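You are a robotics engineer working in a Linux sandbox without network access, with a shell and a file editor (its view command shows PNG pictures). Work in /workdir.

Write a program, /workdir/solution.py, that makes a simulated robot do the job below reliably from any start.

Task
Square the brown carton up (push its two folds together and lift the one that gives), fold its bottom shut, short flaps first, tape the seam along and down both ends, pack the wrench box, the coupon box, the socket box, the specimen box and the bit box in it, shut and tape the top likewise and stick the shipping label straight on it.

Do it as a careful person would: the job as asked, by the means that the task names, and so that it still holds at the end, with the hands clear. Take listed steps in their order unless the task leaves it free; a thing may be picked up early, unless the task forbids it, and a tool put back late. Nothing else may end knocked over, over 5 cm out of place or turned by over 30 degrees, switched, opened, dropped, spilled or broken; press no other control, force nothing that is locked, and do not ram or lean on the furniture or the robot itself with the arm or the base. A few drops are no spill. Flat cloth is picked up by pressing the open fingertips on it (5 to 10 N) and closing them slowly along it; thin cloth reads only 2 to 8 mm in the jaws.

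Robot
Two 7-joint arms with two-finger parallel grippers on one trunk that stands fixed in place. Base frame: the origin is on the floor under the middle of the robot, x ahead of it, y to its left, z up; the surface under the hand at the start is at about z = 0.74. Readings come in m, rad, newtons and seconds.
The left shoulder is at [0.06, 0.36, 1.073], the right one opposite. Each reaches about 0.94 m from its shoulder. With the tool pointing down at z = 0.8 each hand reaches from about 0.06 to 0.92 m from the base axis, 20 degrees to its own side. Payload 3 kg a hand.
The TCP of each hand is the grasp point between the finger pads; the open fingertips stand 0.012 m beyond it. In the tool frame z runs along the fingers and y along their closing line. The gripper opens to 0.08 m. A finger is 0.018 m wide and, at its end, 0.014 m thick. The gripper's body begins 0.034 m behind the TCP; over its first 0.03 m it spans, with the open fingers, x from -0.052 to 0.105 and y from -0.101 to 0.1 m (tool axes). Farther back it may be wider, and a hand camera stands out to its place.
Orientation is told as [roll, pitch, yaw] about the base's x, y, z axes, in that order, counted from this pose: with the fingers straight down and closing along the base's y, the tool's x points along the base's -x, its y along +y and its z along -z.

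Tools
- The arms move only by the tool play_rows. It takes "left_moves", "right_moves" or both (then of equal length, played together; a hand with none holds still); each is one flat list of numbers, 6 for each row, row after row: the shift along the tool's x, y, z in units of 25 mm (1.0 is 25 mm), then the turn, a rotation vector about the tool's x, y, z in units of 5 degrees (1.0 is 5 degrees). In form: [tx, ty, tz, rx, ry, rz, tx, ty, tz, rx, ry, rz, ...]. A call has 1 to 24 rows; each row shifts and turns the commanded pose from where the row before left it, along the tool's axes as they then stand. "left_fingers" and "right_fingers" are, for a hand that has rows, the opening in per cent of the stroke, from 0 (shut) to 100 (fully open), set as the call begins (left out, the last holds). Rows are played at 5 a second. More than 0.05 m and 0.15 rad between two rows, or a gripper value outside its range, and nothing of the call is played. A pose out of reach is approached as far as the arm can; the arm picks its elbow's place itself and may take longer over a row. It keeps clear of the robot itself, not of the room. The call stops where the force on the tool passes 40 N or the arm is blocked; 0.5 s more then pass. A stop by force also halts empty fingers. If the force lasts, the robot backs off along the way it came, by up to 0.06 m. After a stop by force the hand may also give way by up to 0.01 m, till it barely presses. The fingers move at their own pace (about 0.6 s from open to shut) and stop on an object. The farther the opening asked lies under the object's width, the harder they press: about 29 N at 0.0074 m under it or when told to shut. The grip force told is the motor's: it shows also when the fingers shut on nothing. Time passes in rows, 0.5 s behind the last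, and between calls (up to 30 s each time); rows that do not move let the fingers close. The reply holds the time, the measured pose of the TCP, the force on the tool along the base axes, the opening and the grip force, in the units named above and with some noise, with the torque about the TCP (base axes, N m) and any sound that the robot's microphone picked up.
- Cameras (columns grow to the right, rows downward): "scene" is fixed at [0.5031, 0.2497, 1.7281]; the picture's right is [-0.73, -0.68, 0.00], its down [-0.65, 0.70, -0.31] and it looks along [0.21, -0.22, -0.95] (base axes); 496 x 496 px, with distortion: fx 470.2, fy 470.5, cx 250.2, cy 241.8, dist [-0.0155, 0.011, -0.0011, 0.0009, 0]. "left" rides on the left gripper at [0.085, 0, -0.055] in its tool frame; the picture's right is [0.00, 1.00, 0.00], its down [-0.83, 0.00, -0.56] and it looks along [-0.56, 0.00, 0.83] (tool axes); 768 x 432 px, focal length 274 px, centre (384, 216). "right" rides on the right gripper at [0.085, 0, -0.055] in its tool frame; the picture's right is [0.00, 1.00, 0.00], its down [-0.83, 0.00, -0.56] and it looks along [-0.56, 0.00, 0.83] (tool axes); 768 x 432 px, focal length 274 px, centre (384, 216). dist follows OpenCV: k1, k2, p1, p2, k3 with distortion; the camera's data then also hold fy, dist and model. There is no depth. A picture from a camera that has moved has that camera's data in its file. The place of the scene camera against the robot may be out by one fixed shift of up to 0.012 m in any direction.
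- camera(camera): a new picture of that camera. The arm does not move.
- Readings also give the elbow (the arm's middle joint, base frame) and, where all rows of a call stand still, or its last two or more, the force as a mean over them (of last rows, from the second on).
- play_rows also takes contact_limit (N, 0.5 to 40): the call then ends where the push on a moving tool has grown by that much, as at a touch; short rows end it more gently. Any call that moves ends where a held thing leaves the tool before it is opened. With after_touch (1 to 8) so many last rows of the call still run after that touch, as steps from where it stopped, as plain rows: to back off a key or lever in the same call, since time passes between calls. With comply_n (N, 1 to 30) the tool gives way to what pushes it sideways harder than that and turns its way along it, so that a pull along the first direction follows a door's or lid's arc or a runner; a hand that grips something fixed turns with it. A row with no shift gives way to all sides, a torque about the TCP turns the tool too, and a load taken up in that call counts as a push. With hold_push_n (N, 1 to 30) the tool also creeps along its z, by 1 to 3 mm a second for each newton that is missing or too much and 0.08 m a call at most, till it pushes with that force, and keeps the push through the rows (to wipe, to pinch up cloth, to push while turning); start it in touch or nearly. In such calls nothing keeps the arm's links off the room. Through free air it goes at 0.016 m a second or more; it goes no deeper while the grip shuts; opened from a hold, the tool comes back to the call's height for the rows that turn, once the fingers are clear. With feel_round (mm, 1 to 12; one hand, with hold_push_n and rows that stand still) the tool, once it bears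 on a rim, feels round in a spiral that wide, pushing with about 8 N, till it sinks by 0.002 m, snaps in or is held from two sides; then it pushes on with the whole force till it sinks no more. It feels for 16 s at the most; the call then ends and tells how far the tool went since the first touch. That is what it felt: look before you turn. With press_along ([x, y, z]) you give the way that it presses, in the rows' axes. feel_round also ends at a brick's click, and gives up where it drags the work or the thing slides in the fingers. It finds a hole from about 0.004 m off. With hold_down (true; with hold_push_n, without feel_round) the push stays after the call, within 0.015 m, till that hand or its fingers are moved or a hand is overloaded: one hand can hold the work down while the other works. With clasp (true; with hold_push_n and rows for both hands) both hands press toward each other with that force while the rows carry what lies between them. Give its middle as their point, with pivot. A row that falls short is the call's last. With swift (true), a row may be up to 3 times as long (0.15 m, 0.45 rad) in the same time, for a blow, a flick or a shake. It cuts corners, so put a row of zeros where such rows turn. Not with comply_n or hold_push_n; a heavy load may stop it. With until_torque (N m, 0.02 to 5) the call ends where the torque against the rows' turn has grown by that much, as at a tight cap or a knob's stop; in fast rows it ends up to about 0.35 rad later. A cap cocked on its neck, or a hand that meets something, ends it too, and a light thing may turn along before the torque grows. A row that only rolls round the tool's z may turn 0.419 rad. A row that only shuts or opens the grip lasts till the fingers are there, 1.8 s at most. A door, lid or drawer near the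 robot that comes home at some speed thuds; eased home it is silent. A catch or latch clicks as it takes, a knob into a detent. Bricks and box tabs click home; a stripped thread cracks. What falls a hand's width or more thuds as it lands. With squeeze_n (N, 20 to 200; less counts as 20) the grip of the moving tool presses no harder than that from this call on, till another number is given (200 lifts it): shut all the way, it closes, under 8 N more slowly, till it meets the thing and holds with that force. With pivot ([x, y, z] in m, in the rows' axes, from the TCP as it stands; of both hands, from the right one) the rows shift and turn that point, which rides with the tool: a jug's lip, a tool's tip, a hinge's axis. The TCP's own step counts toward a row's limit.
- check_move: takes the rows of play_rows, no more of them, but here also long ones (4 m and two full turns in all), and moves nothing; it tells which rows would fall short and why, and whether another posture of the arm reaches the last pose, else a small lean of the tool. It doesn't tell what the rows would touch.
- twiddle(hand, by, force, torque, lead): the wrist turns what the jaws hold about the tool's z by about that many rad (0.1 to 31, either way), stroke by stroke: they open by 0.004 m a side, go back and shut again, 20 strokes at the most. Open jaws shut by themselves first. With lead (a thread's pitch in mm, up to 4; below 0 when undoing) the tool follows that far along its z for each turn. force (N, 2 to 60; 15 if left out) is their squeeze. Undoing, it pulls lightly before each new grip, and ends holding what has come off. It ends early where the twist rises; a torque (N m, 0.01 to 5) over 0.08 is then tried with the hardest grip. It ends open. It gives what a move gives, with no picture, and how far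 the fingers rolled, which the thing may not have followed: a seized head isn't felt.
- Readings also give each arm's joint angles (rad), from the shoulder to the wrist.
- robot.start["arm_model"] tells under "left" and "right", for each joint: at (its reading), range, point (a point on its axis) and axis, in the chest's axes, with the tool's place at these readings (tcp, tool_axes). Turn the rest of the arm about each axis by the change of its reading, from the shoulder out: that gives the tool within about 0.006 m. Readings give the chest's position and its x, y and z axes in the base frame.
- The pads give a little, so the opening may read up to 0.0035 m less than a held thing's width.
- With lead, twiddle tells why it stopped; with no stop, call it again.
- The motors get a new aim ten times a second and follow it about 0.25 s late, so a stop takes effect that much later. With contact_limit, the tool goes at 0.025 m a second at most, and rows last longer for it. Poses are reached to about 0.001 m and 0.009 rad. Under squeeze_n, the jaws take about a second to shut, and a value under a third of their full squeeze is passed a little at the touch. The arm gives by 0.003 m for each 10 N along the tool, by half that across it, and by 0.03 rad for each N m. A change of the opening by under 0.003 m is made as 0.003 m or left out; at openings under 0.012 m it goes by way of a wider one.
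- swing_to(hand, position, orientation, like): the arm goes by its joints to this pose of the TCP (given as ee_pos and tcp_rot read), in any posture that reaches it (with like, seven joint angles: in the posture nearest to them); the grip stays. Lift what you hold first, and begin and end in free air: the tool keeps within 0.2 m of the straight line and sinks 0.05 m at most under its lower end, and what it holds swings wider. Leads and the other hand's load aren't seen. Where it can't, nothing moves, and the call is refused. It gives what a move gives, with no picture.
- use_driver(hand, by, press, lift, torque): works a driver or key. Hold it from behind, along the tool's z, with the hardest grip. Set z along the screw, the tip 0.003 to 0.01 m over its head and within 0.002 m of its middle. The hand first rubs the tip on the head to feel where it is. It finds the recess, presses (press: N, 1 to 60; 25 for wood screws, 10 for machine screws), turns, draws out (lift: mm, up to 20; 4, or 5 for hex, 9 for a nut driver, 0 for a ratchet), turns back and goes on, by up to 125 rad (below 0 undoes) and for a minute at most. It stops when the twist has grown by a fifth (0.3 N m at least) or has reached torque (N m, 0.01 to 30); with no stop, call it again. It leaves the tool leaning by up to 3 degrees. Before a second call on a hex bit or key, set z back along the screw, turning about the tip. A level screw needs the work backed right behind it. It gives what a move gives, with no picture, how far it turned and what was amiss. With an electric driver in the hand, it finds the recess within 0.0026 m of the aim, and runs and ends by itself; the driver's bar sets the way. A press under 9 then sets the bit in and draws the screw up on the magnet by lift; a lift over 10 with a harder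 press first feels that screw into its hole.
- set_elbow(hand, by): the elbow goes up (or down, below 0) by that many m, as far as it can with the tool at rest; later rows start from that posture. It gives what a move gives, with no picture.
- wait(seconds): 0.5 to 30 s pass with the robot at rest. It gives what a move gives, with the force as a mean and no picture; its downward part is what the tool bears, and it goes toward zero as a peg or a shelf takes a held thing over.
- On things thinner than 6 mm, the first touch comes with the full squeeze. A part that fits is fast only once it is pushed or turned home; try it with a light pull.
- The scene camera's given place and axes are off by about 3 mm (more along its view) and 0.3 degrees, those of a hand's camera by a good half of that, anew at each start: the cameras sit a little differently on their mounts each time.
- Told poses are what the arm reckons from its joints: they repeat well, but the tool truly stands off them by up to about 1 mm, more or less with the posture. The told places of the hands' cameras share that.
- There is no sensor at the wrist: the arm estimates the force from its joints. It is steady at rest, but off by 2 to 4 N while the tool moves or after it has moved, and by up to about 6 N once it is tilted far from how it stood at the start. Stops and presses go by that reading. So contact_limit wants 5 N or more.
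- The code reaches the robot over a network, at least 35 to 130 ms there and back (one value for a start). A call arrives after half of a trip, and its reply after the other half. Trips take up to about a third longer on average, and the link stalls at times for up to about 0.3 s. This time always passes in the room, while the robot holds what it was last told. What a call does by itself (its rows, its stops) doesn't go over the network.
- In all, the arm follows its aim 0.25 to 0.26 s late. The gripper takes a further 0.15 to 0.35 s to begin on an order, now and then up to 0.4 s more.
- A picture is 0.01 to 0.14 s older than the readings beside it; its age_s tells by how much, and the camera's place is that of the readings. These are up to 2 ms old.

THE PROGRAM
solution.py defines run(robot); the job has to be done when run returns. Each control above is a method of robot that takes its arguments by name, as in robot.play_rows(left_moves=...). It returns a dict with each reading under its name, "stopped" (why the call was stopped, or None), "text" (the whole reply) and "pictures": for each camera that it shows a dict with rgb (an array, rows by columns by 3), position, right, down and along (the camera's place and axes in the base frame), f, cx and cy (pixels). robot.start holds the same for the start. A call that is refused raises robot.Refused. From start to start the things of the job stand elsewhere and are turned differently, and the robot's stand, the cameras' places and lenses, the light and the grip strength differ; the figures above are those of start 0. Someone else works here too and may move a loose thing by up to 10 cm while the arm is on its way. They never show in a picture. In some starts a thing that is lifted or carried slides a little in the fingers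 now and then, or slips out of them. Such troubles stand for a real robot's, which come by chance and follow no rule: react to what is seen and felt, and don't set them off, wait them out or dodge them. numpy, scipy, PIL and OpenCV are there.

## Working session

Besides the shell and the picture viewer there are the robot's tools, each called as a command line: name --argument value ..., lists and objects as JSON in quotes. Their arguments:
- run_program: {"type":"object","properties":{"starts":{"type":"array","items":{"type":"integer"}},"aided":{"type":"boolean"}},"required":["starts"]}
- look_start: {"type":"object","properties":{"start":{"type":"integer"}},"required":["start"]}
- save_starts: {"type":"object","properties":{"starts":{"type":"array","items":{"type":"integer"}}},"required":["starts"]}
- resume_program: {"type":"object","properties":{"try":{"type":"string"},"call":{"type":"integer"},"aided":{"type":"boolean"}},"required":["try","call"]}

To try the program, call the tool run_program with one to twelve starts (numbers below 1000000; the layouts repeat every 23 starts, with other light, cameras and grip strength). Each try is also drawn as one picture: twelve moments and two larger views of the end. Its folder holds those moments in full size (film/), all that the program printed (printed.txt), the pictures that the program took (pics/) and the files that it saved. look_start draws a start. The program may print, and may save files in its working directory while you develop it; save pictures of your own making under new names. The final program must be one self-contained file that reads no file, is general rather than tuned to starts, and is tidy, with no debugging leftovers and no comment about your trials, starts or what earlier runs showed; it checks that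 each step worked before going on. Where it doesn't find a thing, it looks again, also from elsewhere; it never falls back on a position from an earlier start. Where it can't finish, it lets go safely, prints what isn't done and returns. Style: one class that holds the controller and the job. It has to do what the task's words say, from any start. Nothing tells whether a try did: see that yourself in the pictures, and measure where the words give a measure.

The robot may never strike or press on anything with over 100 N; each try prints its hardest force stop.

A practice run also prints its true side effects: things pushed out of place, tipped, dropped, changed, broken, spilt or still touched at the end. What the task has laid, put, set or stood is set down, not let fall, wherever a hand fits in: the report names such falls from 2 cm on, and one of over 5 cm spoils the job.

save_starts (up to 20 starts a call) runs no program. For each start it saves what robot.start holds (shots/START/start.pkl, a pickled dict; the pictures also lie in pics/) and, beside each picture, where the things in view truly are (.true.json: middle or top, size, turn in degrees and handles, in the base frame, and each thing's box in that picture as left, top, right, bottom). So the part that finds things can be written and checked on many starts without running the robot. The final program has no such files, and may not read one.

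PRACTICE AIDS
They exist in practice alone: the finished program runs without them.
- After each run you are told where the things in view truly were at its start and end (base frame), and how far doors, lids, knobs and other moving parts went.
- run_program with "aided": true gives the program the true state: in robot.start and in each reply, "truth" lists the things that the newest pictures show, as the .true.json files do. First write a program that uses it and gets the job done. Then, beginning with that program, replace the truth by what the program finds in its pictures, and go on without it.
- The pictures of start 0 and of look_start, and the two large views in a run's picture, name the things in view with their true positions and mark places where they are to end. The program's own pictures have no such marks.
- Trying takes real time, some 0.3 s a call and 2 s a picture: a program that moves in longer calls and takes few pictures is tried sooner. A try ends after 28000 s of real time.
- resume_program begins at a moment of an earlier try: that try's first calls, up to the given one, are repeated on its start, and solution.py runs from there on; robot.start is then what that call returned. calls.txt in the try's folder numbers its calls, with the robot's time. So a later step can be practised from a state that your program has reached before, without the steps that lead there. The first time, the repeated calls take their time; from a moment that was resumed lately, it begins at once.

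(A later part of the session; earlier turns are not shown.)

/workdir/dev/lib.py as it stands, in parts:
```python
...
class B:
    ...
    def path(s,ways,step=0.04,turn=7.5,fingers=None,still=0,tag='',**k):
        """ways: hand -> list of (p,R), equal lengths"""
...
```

View /workdir/tmp/m.png

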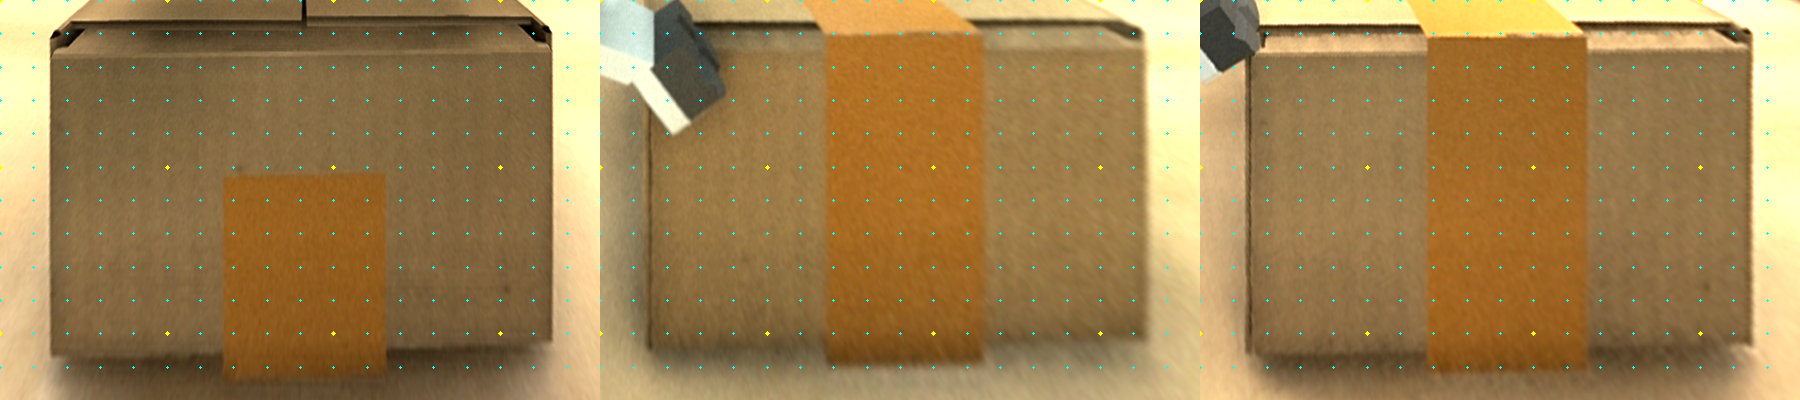

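```bash
cd /workdir; cat > tmp/t2.py <<'E'
import sys; sys.path.insert(0,'tmp')
from vis import *
import glob
A=Image.open('runs/032_start9/pics/367_left.png').rotate(180).crop((220,0,520,140)).resize((1200,560),Image.LANCZOS)
B=Image.open('runs/039_start9/pics/445_scene.png').crop((0,0,200,290)).resize((800,1160),Image.LANCZOS).rotate(-55,expand=False).crop((0,250,800,900))
W=Image.new('RGB',(1200,1210)); W.paste(A,(0,0)); W.paste(B,(0,560)); W.save('tmp/m.png')
E
python3 tmp/t2.py
```

```text
(no output)
```

View /workdir/tmp/m.png

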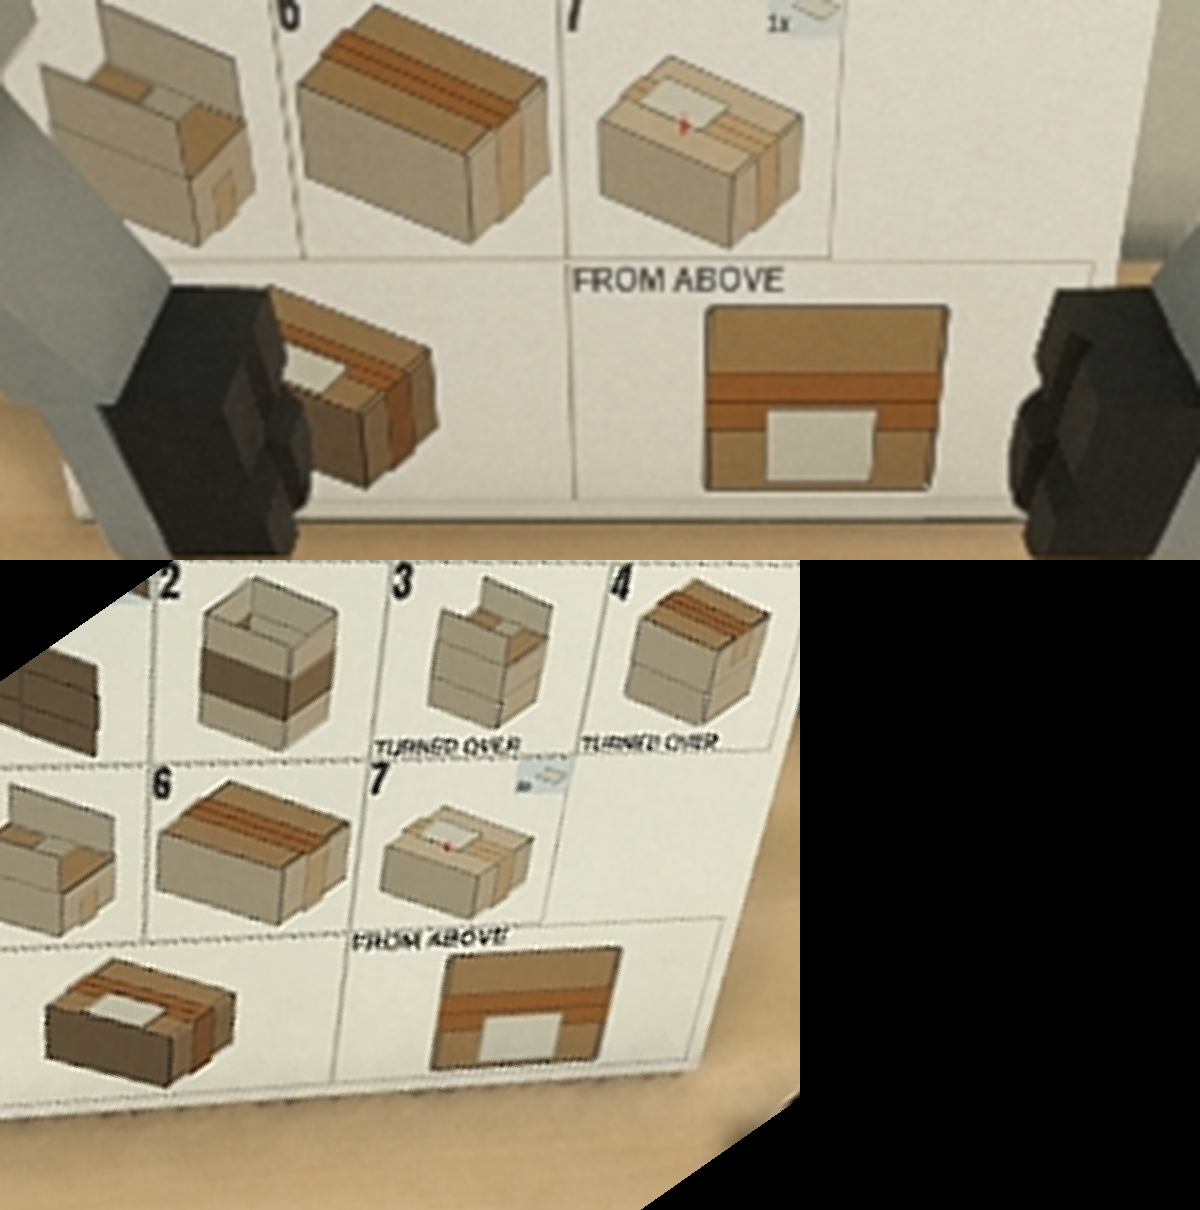

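```bash
cd /workdir; ls; ls dev tmp runs | head -120; cat dev/lib.py
```

```text
dev
pics
runs
shots
solution.py
start0
tmp
dev:
flip.py
fold.py
gun.py
kin.py
lib.py
mk.sh
probe.py
qt.py
sheet.py
sq.py
tape.py
top.py

runs:
003_start0
004_start9
005_start9
006_start9
007_start9
008_start9
009_start9
010_start9
011_start9
012_start9
013_start9
014_start9
015_start9
016_start9
017_start9
018_start9
019_start9
020_start9
021_start9
022_start9
023_start9
024_start9
025_start9
026_start9
027_start9
028_start9
029_start9
030_start9
031_start9
032_start9
033_start9
034_start9
035_start9
036_start9
037_start9
038_start9
039_start9
040_start9

tmp:
k1.py
k2.py
m.png
m2.png
mont.py
scenes.png
t1.py
t2.py
tab.py
vis.py
import numpy as np, json
from scipy.spatial.transform import Rotation as Rot
R0=np.diag([-1.,1,-1]); L,R='left','right'
X,Y,Z=np.eye(3)
def V(*a): return np.array(a,float)
def unit(v): v=np.asarray(v,float); return v/np.linalg.norm(v)
def rot(axis,deg): return Rot.from_rotvec(unit(axis)*np.radians(deg)).as_matrix()
def rpy(r,p,y): return Rot.from_euler('xyz',[r,p,y],degrees=True).as_matrix()@R0
def frame(z,x):
    z=unit(z); x=np.asarray(x,float); x=unit(x-z*(x@z)); return np.column_stack([x,np.cross(z,x),z])
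def f3(v,n=3): return '['+' '.join(f'{a:.{n}f}' for a in v)+']'
class B:
    def __init__(s,robot):
        s.r=robot; s.last=robot.start; s.cmd={h:s.pose(h) for h in (L,R)}; s.n=0; s.verbose=True
    def pose(s,h):
        return np.array(s.last[h+'_ee_pos']), Rot.from_euler('xyz',s.last[h+'_tcp_rot']).as_matrix()@R0
    def force(s,h): return np.array(s.last[h+'_contact_force'])
    def gap(s,h): return s.last[h+'_finger_gap']
    def sync(s,*hs):
        for h in hs or (L,R): s.cmd[h]=s.pose(h)
    def path(s,ways,step=0.04,turn=7.5,fingers=None,still=0,tag='',**k):
        """ways: hand -> list of (p,R), equal lengths"""
        rows={h:[] for h in ways}; poses={h:[] for h in ways}; cur={h:s.cmd[h] for h in ways}
        for i in range(len(next(iter(ways.values())))):
            d={h:(np.asarray(w[i][0],float)-cur[h][0],Rot.from_matrix(cur[h][1].T@w[i][1]).as_rotvec()) for h,w in ways.items()}
            n=int(max(1,*[np.ceil(np.linalg.norm(a)/step-1e-6) for a,b in d.values()],*[np.ceil(np.degrees(np.linalg.norm(b))/turn-1e-6) for a,b in d.values()]))
            for h,(a,b) in d.items():
                p,Q=cur[h]
                for j in range(n):
                    rows[h].append([*(Q.T@a/n/0.025),*(np.degrees(b/n)/5)])
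                    p=p+a/n; Q=Q@Rot.from_rotvec(b/n).as_matrix(); poses[h].append((p,Q))
                cur[h]=(p,Q)
        for h in ways:
            rows[h]+=[[0]*6]*still; poses[h]+=[cur[h]]*still
        N=len(next(iter(rows.values())))
        for i in range(0,N,24):
            a={h+'_moves':[float(v) for r in rows[h][i:i+24] for v in r] for h in ways}
            for h,f in (fingers or {}).items(): a[h+'_fingers']=float(np.clip(f/0.0008,0,100))
            s.last=s.r.play_rows(**a,**k); s.n+=1
            for h in ways: s.cmd[h]=poses[h][min(i+24,N)-1]
            extra=[l for l in s.last['text'].split('\n') if not l.startswith(('clock','left_','right_','chest','left joints','right joints','stops so far'))]
            if s.verbose or extra:
                print(s.n,tag,*[f"{h[0]} e{f3((s.pose(h)[0]-s.cmd[h][0])*1e3,1)} {np.degrees(Rot.from_matrix(s.pose(h)[1]@s.cmd[h][1].T).magnitude()):.1f}d F{f3(s.force(h),1)} g{s.gap(h)*1e3:.1f}" for h in ways],*extra)
            if 'out of reach' in s.last['text'] and not s.last['stopped']:
                s.sync(*ways); raise RuntimeError('reach')
            if s.last['stopped'] or 'hold_push_n' in k:
                s.sync(*ways)
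                if s.last['stopped']: return False
        return True
    def go(s,h,p,Q=None,grip=None,**k):
        return s.path({h:[(p,s.cmd[h][1] if Q is None else Q)]},fingers=None if grip is None else {h:grip},**k)
    def go2(s,l,r,**k): return s.path({L:[l],R:[r]},**k)
    def by(s,h,d,**k): return s.go(h,s.cmd[h][0]+np.asarray(d),**k)
    def grip(s,h,w,**k): return s.go(h,s.cmd[h][0],grip=w,**k)
    def swing(s,h,p,Q,like=None):
        a={} if like is None else {'like':[float(v) for v in like]}
        s.last=s.r.swing_to(hand=h,position=[float(v) for v in p],orientation=[float(v) for v in Rot.from_matrix(Q@R0).as_euler('xyz')],**a); s.n+=1; s.sync(h)
        print(s.n,'swing',h,f3((s.pose(h)[0]-p)*1e3,1),s.last[h+'_joint angles'],s.last['stopped'])
    def wait(s,t): s.last=s.r.wait(seconds=t); s.n+=1
    def look(s,c='scene'):
        r=s.r.camera(camera=c); s.n+=1; s.truth={t['name']:t for t in r.get('truth') or []}
        return r['pictures'][c]
    def tell(s,c='scene',tag=''):
        s.look(c); T=s.truth
        o=[f"{k.replace('brown carton ','').replace(' flap','').replace('bottom','b').replace('top','t')}:{t['now']:.0f}" for k,t in sorted(T.items()) if 'now' in t]
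        for k in ('brown carton','brown carton inside'):
            if k in T: o.append(f"{k[6:]} {T[k].get('centre',T[k].get('top'))} y{T[k]['yaw']} t{T[k].get('tilt')}")
        print(s.n,'TRUE',tag,*o)
def stretch(h,p,Q):
    d=p-0.2104*Q[:,2]-V(0.06,0.36 if h==L else -0.36,1.073); a=d@Q[:,2]
    return np.hypot(np.sqrt(d@d-a*a)-0.088,a)
```

```bash
cd /workdir; for f in flip qt fold gun top tape; do echo "#### $f"; cat dev/$f.py; done; cat dev/mk.sh; cat dev/sheet.py; cat tmp/vis.py; cat tmp/tab.py
```

```text
#### flip
def sc(a): return np.sin(np.radians(a)),np.cos(np.radians(a))
def clasp(c,half,s,t,a,yaw=0):
    """both fingertips on the wall at c+s*half*Y; the tip rolls over its flat end at t=0"""
    sn,cs=sc(t); W=rot(Z,yaw); A=W@rot(Y,a); Q=A@frame(V(0,-s*cs,-sn),V(0,s*sn,-cs))
    w=-0.009 if t>=0 else 0.009
    return c+s*half*W@Y-A@Z*w-Q@V(w,0,0.012),Q
def both(b,seq,**k):
    return b.path({h:[clasp(c,half,s,t,a,yaw) for c,half,t,a,yaw in seq] for h,s in ((L,1),(R,-1))},**k)
def flip(b,c,yaw,c1,gap=0.05,dz=0.028,half=0.0785,sq=0.004):
    g=V(c[0],c[1],0.864-dz); g1=V(c1[0],c1[1],0.7915+dz); up=V(c[0],c[1],0.91); up1=V(c1[0],c1[1],0.91)
    both(b,[(V(g[0],g[1],0.98),half+0.06,-40,180,yaw),(g,half+0.025,-40,180,yaw),(g,half+0.005,-40,180,yaw)],fingers={L:gap,R:gap})
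    both(b,[(g,half-sq,-40,180,yaw)],step=0.003,still=2); half-=sq
    A=np.linspace(180,0,28); T=np.interp(-A,[-180,-140,-110,-80,-50,-20,0],[-40,-30,-20,-10,10,35,47])
    both(b,[(up,half,-40,180,yaw)],step=0.02,still=2)
    both(b,[(up+(up1-up)*(1-a/180),half,t,a,yaw*a/180) for a,t in zip(A[1:14],T[1:14])],turn=8.4,still=2); b.tell()
    both(b,[(up+(up1-up)*(1-a/180),half,t,a,yaw*a/180) for a,t in zip(A[14:],T[14:])],turn=8.4,still=2); b.tell()
    both(b,[(g1+0.01*Z,half,47,0,0)],step=0.02,still=2)
    both(b,[(g1-0.002*Z,half,47,0,0)],step=0.004,still=2)
    both(b,[(g1,half+0.01,47,0,0)],step=0.005)
    both(b,[(g1+0.02*Z,half+0.03,47,0,0),(V(g1[0],g1[1],0.96),half+0.04,47,0,0)]); b.tell()
#### qt
TAB=0.74
def sc(a): return np.sin(np.radians(a)),np.cos(np.radians(a))
def cl(c,half,s,t,a,yaw):
    sn,cs=sc(t); W=rot(Z,yaw); Q=W@rot(Y,a)@frame(V(0,-s*cs,-sn),s*Y)
    return c+s*half*W@Y-Q@V(-0.009,0,0.012),Q
def both(b,seq,**k):
    return b.path({h:[cl(c,half,s,47,a,yaw) for c,half,a,yaw in seq] for h,s in ((L,1),(R,-1))},**k)
def quarter(b,g,yaw,half,a0,a1,high,g1,gap=0.05):
    both(b,[(V(g[0],g[1],0.96),half+0.04,a0,yaw),(g,half+0.025,a0,yaw),(g,half+0.005,a0,yaw)],fingers={L:gap,R:gap})
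    both(b,[(g,half-0.004,a0,yaw)],step=0.003,still=2)
    half-=0.004
    up=V(g[0],g[1],high); up1=V(g1[0],g1[1],high)
    both(b,[(up,half,a0,yaw)]+[(up+(up1-up)*u,half,a0+(a1-a0)*u,yaw*(1-u)) for u in np.linspace(0,1,14)[1:]]+[(g1+0.01*Z,half,a1,0)],step=0.025,still=2)
    both(b,[(g1,half,a1,0)],step=0.004,still=2)
    both(b,[(g1,half+0.01,a1,0)],step=0.005)
    both(b,[(g1+0.02*Z,half+0.03,a1,0),(V(g1[0],g1[1],0.96),half+0.04,a1,0)]); b.tell()
#### fold
def onflap(hinge,out,alpha,r,t=30,gap=0.08,press=0.0):
    """inner fingertip on the outer face of a flap turned alpha inward"""
    sn,cs=sc(t); z=-out*sn-Z*cs; x=np.cross(Z,out); x=x if x[0]<0 else -x
    Q=frame(z,x); k=-np.sign(Q[:,1]@out)
    tips=[Q@V(0,k*(gap/2+w),0.012) for w in (0,0.014)]
    sa,ca=sc(alpha); n=out*ca+Z*sa; d=-out*sa+Z*ca
    return hinge+n*(0.0035-press-min(p@n for p in tips))+d*(r-np.mean([p@d for p in tips])),Q
def fold(b,c,e,half,seq,t=30,gap=0.08,**k):
    return b.path({h:[onflap(c+s*half*e,s*e,a,r,t,gap,p) for a,r,p in seq] for h,s in ((L,1),(R,-1))},fingers={L:gap,R:gap},**k)
def arc(a0,a1,r0,r1,p=0.0,da=6):
    n=int(abs(a1-a0)/da)+2
    return [(a,r,p) for a,r in zip(np.linspace(a0,a1,n)[1:],np.linspace(r0,r1,n)[1:])]
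def onlong(hinge,out,alpha,r,t=40,press=0.0):
    sn,cs=sc(t); Q=frame(-out*sn-Z*cs,out)
    tips=[Q@V(w,0,0.012) for w in (-0.009,0.009)]
    sa,ca=sc(alpha); n=out*ca+Z*sa; d=-out*sa+Z*ca
    return hinge+n*(0.0035-press-min(p@n for p in tips))+d*(r-np.mean([p@d for p in tips])),Q
def foldl(b,c,e,seq,gap=0.08,t=40,**k):
    return b.path({h:[onlong(c+s*0.075*e,s*e,a,r,t,p) for a,r,p in seq] for h,s in ((L,1),(R,-1))},fingers={L:gap,R:gap},**k)
def inlong(hinge,out,alpha,r,t,press=0.0):
    sn,cs=sc(t); Q=frame(-out*sn-Z*cs,out)
    tips=[Q@V(w,0,0.012) for w in (-0.009,0.009)]
    sa,ca=sc(alpha); n=-(out*ca+Z*sa); d=-out*sa+Z*ca
    return hinge+n*(-press-min(p@n for p in tips))+d*(r-np.mean([p@d for p in tips])),Q
#### gun
GRIP=V(-0.182,0.0316,0.0); PITCH=0
def ingun(G,P):
    """tool pose for gun axes G (u,v,w) and roller centre P"""
    return P+G@GRIP, G@rot(Y,-PITCH)@frame(-Z,-X)
def work(x,y,z,psi):
    s,c=sc(psi); u=-V(s,0,c); return ingun(np.column_stack([u,np.cross(-Y,u),-Y]),V(x,y,z))
def tq(b,h): return f3(b.last[h+'_wrist_torque'],2)
def view(b,h,p,at,up):
    p=V(*p); a=unit(V(*at)-p); x=unit(np.asarray(up)-a*(a@up)); Q=frame(a*0.83+x*0.56,x*0.83-a*0.56)
    b.go(h,p-Q@V(0.085,0,-0.055),Q,still=2); return b.look(h)
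#### top
def short_pose(c,W,s,alpha,r,y=0.035,press=0.0):
    """vertical left hand, open; the finger nearest to the hinge of the flap at c+s*0.105*X bears on it"""
    Q=W@frame(-Z,Y); out=s*W@X; sa,ca=sc(alpha); n=out*ca+Z*sa; d=-out*sa+Z*ca
    tip=out*(0.04+0.014*np.clip((alpha-90)/20,0,1))-0.012*Z
    low=min((out*(0.04+w)-0.012*Z)@n for w in (0,0.014))
    return c+0.105*out+y*W@Y+n*(0.0035-press-low)+d*(r-tip@d),Q
def straddle(hinge,W,alpha,r,roll,gap,press=0.0,pitch=-18):
    """left hand, fingers across the seam; the outer finger bears on the left long flap"""
    Q=W@rot(X,-roll)@rpy(0,pitch,0); out=W@Y; sa,ca=sc(alpha); n=out*ca+Z*sa; d=-out*sa+Z*ca
    tips=[Q@V(u,gap/2,0.012) for u in (-0.009,0.009)]; tip=min(tips,key=lambda p:p@n)
    return hinge+n*(0.0035-press-tip@n)+d*(r-tip@d),Q
#### tape
def tape(b,c,W,say=True):
    """c: middle of the closed face"""
    r=0.012; H=0.1085
    def at(x,z,psi):
        p,Q=work(x,0,z,psi); return c+W@p,W@Q
    def mv(seq,step=0.006,**k):
        ok=b.path({R:[at(*s) for s in seq]},step=step,turn=3,still=2,tag=str(np.round(seq[-1],3)),**k); print('   ',tq(b,R),f3(b.force(L),1)); return ok
    b.path({R:[at(H+r+0.012,0.04,0),at(H+r+0.012,-0.06,0)]},step=0.025)
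    mv([(H+r-0.008,-0.06,0)]); mv([(H+r-0.008,-0.005,0)])
    mv([(H+(r-0.006+a/90*0.004)*sc(a)[1],(r-0.006+a/90*0.004)*sc(a)[0],0) for a in (30,60,90)])
    mv([(H-0.06,r-0.003,0)]); b.tell(L)
    b.by(L,0.03*Z); b.tell(L)
    p,Q=onlong(c+W@V(0,0.075,-0.0035),W@Y,90,0.025,45,0.006)
    b.go(L,c+V(-0.06,0.14,0.08),frame(-Z,-X+Y)); b.go(L,p+V(0,0.03,0.03),Q,grip=0.08); b.go(L,p+0.01*Z); b.go(L,p,step=0.005,still=2); b.tell()
    mv([(0,r-0.003,-5),(-0.055,r-0.003,-20),(-H,r-0.003,-35)]); b.tell()
    mv([(-H-(r-0.002)*sc(a)[0],-0.002+(r-0.002)*sc(a)[1],-35-a/3) for a in (30,60,90)])
    mv([(-H-r+0.001,-0.012,-65)])
    mv([(-H-r+0.003,-0.02,-65),(-H-r+0.003,-0.065,-65)])
    mv([(-H-r-0.012*k,-0.065+0.002*k,-65+5*k) for k in range(1,10)],0.012)
    b.by(L,0.02*Z); b.tell()
#!/bin/bash
# usage: mk.sh < experiment  -> solution.py
cd /workdir; cat dev/lib.py > solution.py; cat >> solution.py
#!/usr/bin/env python3
# sheet.py RUN cols scale sel... ; sel: indices/slices into sorted pictures (without the start's)
import sys,glob
from PIL import Image, ImageDraw
run=sorted(glob.glob(f'/workdir/runs/{sys.argv[1]}*'))[-1] if sys.argv[1]!='last' else sorted(glob.glob('/workdir/runs/*'))[-1]
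cols=int(sys.argv[2]); sc=float(sys.argv[3])
fs=sorted(glob.glob(run+'/pics/*.png'),key=lambda f:int(f.split('/')[-1].split('_')[0]))
fs=[f for f in fs if '/000_' not in f]
sel=[]
for a in sys.argv[4:] or [':']:
    if a in('left','right','scene'): fs=[f for f in fs if a in f.split('/')[-1]]; continue
    if a=='film': fs=sorted(glob.glob(run+'/film/*')); continue
    if a.startswith('n'): sel+=[f for f in fs if int(f.split('/')[-1].split('_')[0])==int(a[1:])]; continue
    sel+=eval(f'fs[{a}]') if ':' in a else [fs[int(a)]]
sel=sel or fs
ims=[]
for f in sel:
    i=Image.open(f).convert('RGB')
    if f.endswith(('left.png','right.png')): i=i.rotate(180)
    i=i.resize((int(i.width*sc),int(i.height*sc)),Image.LANCZOS); ImageDraw.Draw(i).text((3,3),f.split('/')[-1],fill=(255,255,0)); ims.append(i)
rows=[ims[i:i+cols] for i in range(0,len(ims),cols)]
W=Image.new('RGB',(max(sum(i.width for i in r) for r in rows),sum(max(i.height for i in r) for r in rows)))
y=0
for r in rows:
    x=0
    for i in r: W.paste(i,(x,y)); x+=i.width
    y+=max(i.height for i in r)
W.save('/workdir/tmp/m.png'); print(run,len(fs),W.size)
import json, numpy as np, cv2
from PIL import Image, ImageDraw
def load(f):
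    d=json.load(open(f.replace('.png','.json')))
    d={k:(np.array(v) if isinstance(v,list) else v) for k,v in d.items()}
    d['rgb']=np.array(Image.open(f).convert('RGB')); return d
def proj(c,P):
    Q=np.asarray(P,float)-c['position']; z=Q@c['along']; x=Q@c['right']/z; y=Q@c['down']/z
    if 'dist' in c:
        k1,k2,p1,p2,k3=c['dist']; r=x*x+y*y; g=1+k1*r+k2*r*r+k3*r**3
        x,y=x*g+2*p1*x*y+p2*(r+2*x*x),y*g+p1*(r+2*y*y)+2*p2*x*y
    u=np.stack([c['f']*x+c['cx'],c.get('fy',c['f'])*y+c['cy']],-1)
    return np.where((z>0)[...,None],u,-1e4)
def ray(c,u,v):
    return c['along']+c['right']*(u-c['cx'])/c['f']+c['down']*(v-c['cy'])/c.get('fy',c['f'])
def hit(c,u,v,z):
    d=ray(c,u,v); return c['position']+d*(z-c['position'][2])/d[2]
def tri(obs):
    A=np.zeros((3,3));b=np.zeros(3)
    for c,u,v in obs:
        d=ray(c,u,v);d/=np.linalg.norm(d);M=np.eye(3)-np.outer(d,d);A+=M;b+=M@c['position']
    return np.linalg.solve(A,b)
def ortho(c,o,ex,ey,w,h,res,grid=0.01):
    o,ex,ey=map(np.array,(o,ex,ey))
    I,Jj=np.meshgrid(np.arange(int(w/res)),np.arange(int(h/res)))
    P=o+I[...,None]*res*ex+Jj[...,None]*res*ey
    u=proj(c,P).astype(np.float32)
    im=cv2.remap(c['rgb'],u[...,0],u[...,1],cv2.INTER_CUBIC)
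    if grid:
        for a in np.arange(0,w,grid):
            for b in np.arange(0,h,grid):
                big=round(a/grid)%5==0 and round(b/grid)%5==0
                cv2.circle(im,(int(round(a/res)),int(round(b/res))),2 if big else 1,(255,255,0) if big else (0,255,255),-1)
    return im
import json,pickle
def things(i):
    T={}
    for c in ('scene','right','left'):
        for t in json.load(open(f'shots/{i}/pics/000_{c}.true.json'))['things']: T[t['name']]=t
    return T
if __name__=='__main__':
  for n in ['brown carton','brown carton inside','red tape gun','shipping label','wrench box','coupon box','socket box','specimen box','bit box']:
    print(n)
    for i in range(23):
        t=things(i).get(n)
        if t: print(' ',i,t.get('centre',t.get('top')),t['size'],t['yaw'],t.get('handles',''))
  for i in range(23):
    s=pickle.load(open(f'shots/{i}/start.pkl','rb'))
    print(i,s['left_ee_pos'],s['right_ee_pos'],s['left_tcp_rot'],s['right_tcp_rot'],s['chest position'],s['pictures']['scene']['position'],s['pictures']['scene']['f'],s['pictures']['left']['f'])
```

```bash
cd /workdir; n=$(wc -l < dev/lib.py); for r in 007 008 010 011 012 014 019 020 022 ; do echo "######## $r"; awk '/^def run/{p=1} p' runs/${r}_start9/solution.py; done; echo "### sq"; cat dev/sq.py
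```

```text
######## 007
def run(robot):
    b=B(robot)
    x=0.72
    def tip(y,z,side,t):
        t=np.radians(t); Q=frame(V(0,-side*np.sin(t),-np.cos(t)),side*Y)
        return V(x,y,z)-Q@V(-0.009,0,0.012),Q
    A=0.095;C=-0.265
    b.go2(tip(A+0.01,0.83,1,7),tip(C-0.012,0.83,-1,7),fingers={L:0.04,R:0.04})
    b.go2(tip(A+0.01,0.742,1,7),tip(C-0.012,0.748,-1,7),step=0.02,still=2)
    b.go2(tip(A-0.002,0.742,1,7),tip(C+0.003,0.748,-1,7),step=0.005,still=3)
    b.go2(tip(A-0.002,0.742,1,7),tip(C+0.004,0.758,-1,7),step=0.005,still=3)
    b.tell(R)
    for i in range(1,6):
        b.go2(tip(A-0.002-0.001*i,0.742,1,7),tip(C+0.004+0.002*i,0.758+0.003*i,-1,7),step=0.005,still=3)
        b.tell(R)
    b.tell(L)
######## 008
def run(robot):
    b=B(robot)
    x=0.7205
    def tip(y,z,side,t):
        t=np.radians(t); Q=frame(V(0,-side*np.sin(t),-np.cos(t)),side*Y)
        return V(x,y,z)-Q@V(-0.009,0,0.012),Q
    A=0.095;C=-0.265
    # commanded poses as left by the earlier try
    b.cmd[L]=tip(A-0.007,0.742,1,7); b.cmd[R]=tip(C+0.014,0.773,-1,7)
    pl=tip(A,0.743,1,7)
    pts=[pl[0]+pl[1]@V(*p) for p in ((-0.009,0,0.012),(-0.009,0,-0.005),(-0.05,0,-0.045),(-0.05,0,-0.08),(-0.044,0,-0.12))]
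    def corner(phi,press=0.005):
        s,c=np.sin(np.radians(phi)),np.cos(np.radians(phi))
        Ay=min([A-0.0035*s]+[p[1]-(0.0035-(p[2]-0.7435)*c)/s for p in pts[2:]])
        return Ay-0.21-0.15*c+press,0.7435+0.15*s-0.001
    def arc(a0,a1,press=0.005):
        A_=np.linspace(a0,a1,int(abs(a1-a0)/3)+1)[1:]
        b.path({L:[pl]*len(A_),R:[tip(*corner(a,press),-1,7) for a in A_]},still=2)
    arc(9,30); b.tell(R)
    arc(30,50); b.tell(R)
    arc(50,70); b.tell(R)
    arc(70,90); b.tell(R); b.tell()
    b.by(R,V(0,-0.02,0.01),step=0.003); b.tell(R)
    b.by(R,V(0,-0.04,0.0),step=0.003); b.tell(R)
    b.wait(10); b.tell()
######## 010
def run(robot):
    b=B(robot); b.verbose=False
    x=0.7205
    def tip(y,z,side,t):
        t=np.radians(t); Q=frame(V(0,-side*np.sin(t),-np.cos(t)),side*Y)
        return V(x,y,z)-Q@V(-0.009,0,0.012),Q
    def corner(phi,dy=0,dz=0):
        s,c=np.sin(np.radians(phi)),np.cos(np.radians(phi))
        return By-0.15*c+0.001+dy,0.7435+0.15*s-0.001+dz
    def arc(a0,a1,dy=0,dz=0):
        A_=np.linspace(a0,a1,int(abs(a1-a0)/2)+2)[1:]
        b.path({R:[tip(*corner(a,dy,dz),-1,7) for a in A_]},still=2)
    By=-0.042-0.105
    a=105; dy=dz=0
    for top in (115,122,129,136):
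        arc(a,top,dy,dz); b.tell(tag=f'top {top}'); print(b.force(R))
        arc(top,top-20,dy,dz+0.004); b.by(R,V(0,0,0.025),step=0.005); b.wait(2); b.tell(tag='free')
        T=b.truth; a=T['brown carton left wall']['now'] if 'brown carton left wall' in T else 180-T['brown carton back wall']['now']
        By=T['brown carton']['centre'][1]-0.105; dy,dz=0.025,0.0035
        b.go(R,*tip(*corner(a,dy,0.025),-1,7)); b.go(R,*tip(*corner(a,dy,dz),-1,7),step=0.005)
        if a<85:
            arc(a,90,dy,dz); a=90
######## 011
def run(robot):
    b=B(robot); b.verbose=False
    x=0.7205
    def tip(y,z,side,t):
        t=np.radians(t); Q=frame(V(0,-side*np.sin(t),-np.cos(t)),side*Y)
        return V(x,y,z)-Q@V(-0.009,0,0.012),Q
    def corner(phi,dy=0,dz=0):
        s,c=np.sin(np.radians(phi)),np.cos(np.radians(phi))
        return By-0.15*c+0.001+dy,0.7435+0.15*s-0.001+dz
    def arc(a0,a1,dy=0,dz=0):
        A_=np.linspace(a0,a1,int(abs(a1-a0)/2)+2)[1:]
        b.path({R:[tip(*corner(a,dy,dz),-1,7) for a in A_]},still=2)
    By=-0.042-0.105
    arc(105,120,0,0.002); b.tell(); print(b.force(R))
    arc(120,135,0,0.004); b.tell(); print(b.force(R))
    arc(135,143,0,0.004); b.tell(); print(b.force(R))
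    arc(143,110,0,0.005); b.tell(); print(b.force(R))
    arc(110,90,0,0.012); b.tell()
    b.by(R,V(0,0,0.025),step=0.005); b.wait(2); b.tell(tag='free')
    b.wait(30); b.tell(tag='free')
    b.wait(30); b.tell(tag='free')
######## 012
def run(robot):
    b=B(robot)
    D=rpy(0,0,0)
    pl,pr=V(0.72,0.04,0.7625),V(0.72,-0.21,0.7645)
    b.go2((pl+0.05*Z,D),(pr+0.05*Z,D),fingers={L:0.04,R:0.04})
    b.go2((pl-0.003*Z,D),(pr-0.003*Z,D),step=0.01,still=2); b.tell(L)
    d=V(-0.04,-0.01,-0.003)
    b.go2((pl+d,D),(pr+d,D),step=0.01,still=2)
    b.go2((pl+0.1*Z+d+0.05*Y,D),(pr+0.1*Z+d-0.05*Y,D)); b.tell()
    c=b.truth['brown carton']['centre'] if 'brown carton' in b.truth else (0.68,-0.02)
    square(b,c[0],c[1]+0.105)
######## 014
def run(robot):
    b=B(robot); print(b.last['left_joint angles'],b.last['right_joint angles'],b.pose(L)[0],b.pose(R)[0])
    b.go2((V(0.68,0.2,1.02),b.cmd[L][1]),(V(0.68,-0.28,1.02),b.cmd[R][1])); b.tell()
    quarter(b,V(0.72,-0.045,0.845),0.1085,-35,55,0.92,V(0.69,-0.06,0.863))
    b.look(L); b.look(R)
######## 019
def run(robot):
    b=B(robot); b.verbose=False
    c=V(0.652,-0.053,0.9085); e=rot(Z,2)@Y
    b.cmd={h:onflap(c+s*0.105*e,s*e,90,0.036,30,0.08,-0.03) for h,s in ((L,1),(R,-1))}
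    def ang(tag):
        b.look(); print(tag,[b.truth.get(f'brown carton {s} bottom flap',{}).get('now') for s in ('left','right')])
    def off(tag): fold(b,c,e,0.105,arc(132,60,0.034,0.04,-0.002),still=2); ang(tag)
    for t in (0,10,20,30,60):
        fold(b,c,e,0.105,arc(60,132,0.04,0.034,0.002),still=2); ang('bent')
        for i in range(t//10): b.wait(10)
        off(f'held {t}')
    fold(b,c,e,0.105,arc(60,160,0.04,0.034,0.002),still=2); ang('bent'); print(b.force(L),b.force(R))
    fold(b,c,e,0.105,arc(160,132,0.034,0.034,0.002)); off('deep')
######## 020
def run(robot):
    b=B(robot); b.verbose=False
    c=V(0.652,-0.053,0.9085); e=rot(Z,2)@Y
    b.cmd={h:onflap(c+s*0.105*e,s*e,160,0.034,30,0.08,0.002) for h,s in ((L,1),(R,-1))}
    b.wait(10); fold(b,c,e,0.105,arc(160,70,0.034,0.04,-0.001)); b.tell()
    b.go2(*[(b.cmd[h][0]+V(0,s*0.05,0.1),b.cmd[h][1]) for h,s in ((L,1),(R,-1))])
    c=V(0.652,-0.051,0.97); c1=V(0.68,-0.05,0.97); Q=rot(Z,3)@frame(-Z,-Y); o=rot(Z,3)@V(0.077,0,0)
    b.go2((V(0.65,0.25,1.05),frame(-Z,Y)),(c+o+0.07*Z,Q),fingers={R:0.04})
    b.go(R,c+o); b.grip(R,0); b.by(R,0.01*Z)
    b.path({R:[(c+(c1-c)*u+rot(Z,-93*u)@o+0.01*Z,rot(Z,-93*u)@Q) for u in np.linspace(0,1,14)[1:]]})
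    b.by(R,-0.01*Z,still=2); b.grip(R,0.04); b.by(R,0.07*Z); b.tell()
    b.verbose=True
    t=b.truth['brown carton inside']; c=V(*t['top'][:2],0.912); e=rot(Z,(t['yaw']+90)%180-90)@Y
    foldl(b,c,e,[(0,0.13,-0.05),(0,0.06,-0.01)])
    for a0,a1 in ((0,30),(30,60),(60,90)):
        if not foldl(b,c,e,arc(a0,a1,0.06,0.06,0.001+a1*2e-5),still=2): return
        b.tell()
    b.wait(10)
    foldl(b,c,e,arc(90,40,0.06,0.06,-0.002),still=2)
    b.go2(*[(b.cmd[h][0]+V(0,s*0.1,0.08),b.cmd[h][1]) for h,s in ((L,1),(R,-1))]); b.tell()
######## 022
def run(robot):
    b=B(robot)
    p,Q=ingun(rot(Z,10),V(0.891,-0.4995,0.769))
    b.go2((V(0.6,0.25,1.05),rpy(0,0,0)),(p+0.2*Z,Q))
    b.go(R,p+0.08*Z,grip=0.06,still=2); b.look(R); b.go(R,p,step=0.02,still=2); print(tq(b,R))
    b.grip(R,0,still=3); b.look(R); print(tq(b,R),b.last['right_grasp_force'])
    b.by(R,0.02*Z,step=0.01,still=3); print(tq(b,R)); b.look(R)
    b.by(R,0.2*Z,still=3); print(tq(b,R)); b.tell(R); print(b.truth.get('red tape gun'))
    b.go(R,*work(0.72,-0.3,0.95,0),still=3); print(tq(b,R),b.last['right_joint angles']); b.look(R); b.look(); print(b.truth.get('red tape gun'))
### sq
TAB=0.74
def tip(x,y,z,side,t):
    t=np.radians(t); Q=frame(V(0,-side*np.sin(t),-np.cos(t)),side*Y)
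    return V(x,y,z)-Q@V(-0.009,0,0.012),Q
def sc(a): return np.sin(np.radians(a)),np.cos(np.radians(a))
def square(b,x,A):
    C=A-0.36; tl,tr=7,10
    b.go2(tip(x,A+0.01,0.83,1,tl),tip(x,C-0.012,0.83,-1,tr),fingers={L:0.05,R:0.05})
    b.go2(tip(x,A+0.01,0.743,1,tl),tip(x,C-0.012,0.748,-1,tr),step=0.02,still=2)
    b.go2(tip(x,A-0.003,0.743,1,tl),tip(x,C+0.003,0.748,-1,tr),step=0.005,still=2)
    b.go2(tip(x,A-0.003,0.760,1,tl),tip(x,C+0.003,0.748,-1,tr),step=0.005,still=2)
    b.go2(tip(x,A-0.008,0.765,1,tl),tip(x,C+0.008,0.748,-1,tr),step=0.002,still=2)
    b.tell(R)
    def state(phi,press):
        s,c=sc(phi); yc=C+0.004+0.13*np.clip((phi-15)/75,0,1)
        pr=tip(x,yc,0.743,-1,tr)
        pts=[pr[0]+pr[1]@V(*p) for p in ((-0.05,0,-0.045),(-0.05,0,-0.08))]
        Cy=max([yc+0.003*s]+[p[1]+(0.0035-(p[2]-0.7435)*c)/s for p in pts])
        a=V(0,Cy+0.15+0.21*c,0.7435+0.21*s); d=unit(V(0,Cy,0.7435)-a); a=a+d*press
        return tip(x,a[1],a[2],1,tl+13*np.clip((phi-20)/70,0,1)),pr,Cy
    for a0,a1,p0,p1 in ((8,20,0.014,0.009),(20,50,0.009,0.005),(50,70,0.005,0.004),(70,92,0.004,0.003)):
        n=int((a1-a0)/2.5)+1; S=[state(a,p) for a,p in zip(np.linspace(a0,a1,n)[1:],np.linspace(p0,p1,n)[1:])]
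        b.path({L:[s[0] for s in S],R:[s[1] for s in S]},still=2); b.tell(R)
    Cy=S[-1][2]
    b.path({R:[(b.cmd[R][0]+V(0,-0.03,0.02),b.cmd[R][1]),(b.cmd[R][0]+V(0,-0.22,0.12),b.cmd[R][1])]})
    def top(phi,dz):
        s,c=sc(phi); return tip(x,Cy+0.15+0.21*c-0.002,0.7435+0.21*s+dz,1,20)
    for a0,a1,z0,z1 in ((92,115,-0.002,0.001),(115,130,0.001,0.004),(130,134,0.004,0.004),(134,137,0.004,0.004),(137,110,0.005,0.006),(110,88,0.006,0.014)):
        n=int(abs(a1-a0)/2)+2
        b.path({L:[top(a,z) for a,z in zip(np.linspace(a0,a1,n)[1:],np.linspace(z0,z1,n)[1:])]},still=2); b.tell(R)
    b.by(L,V(0,0.02,0.04)); b.tell()
```

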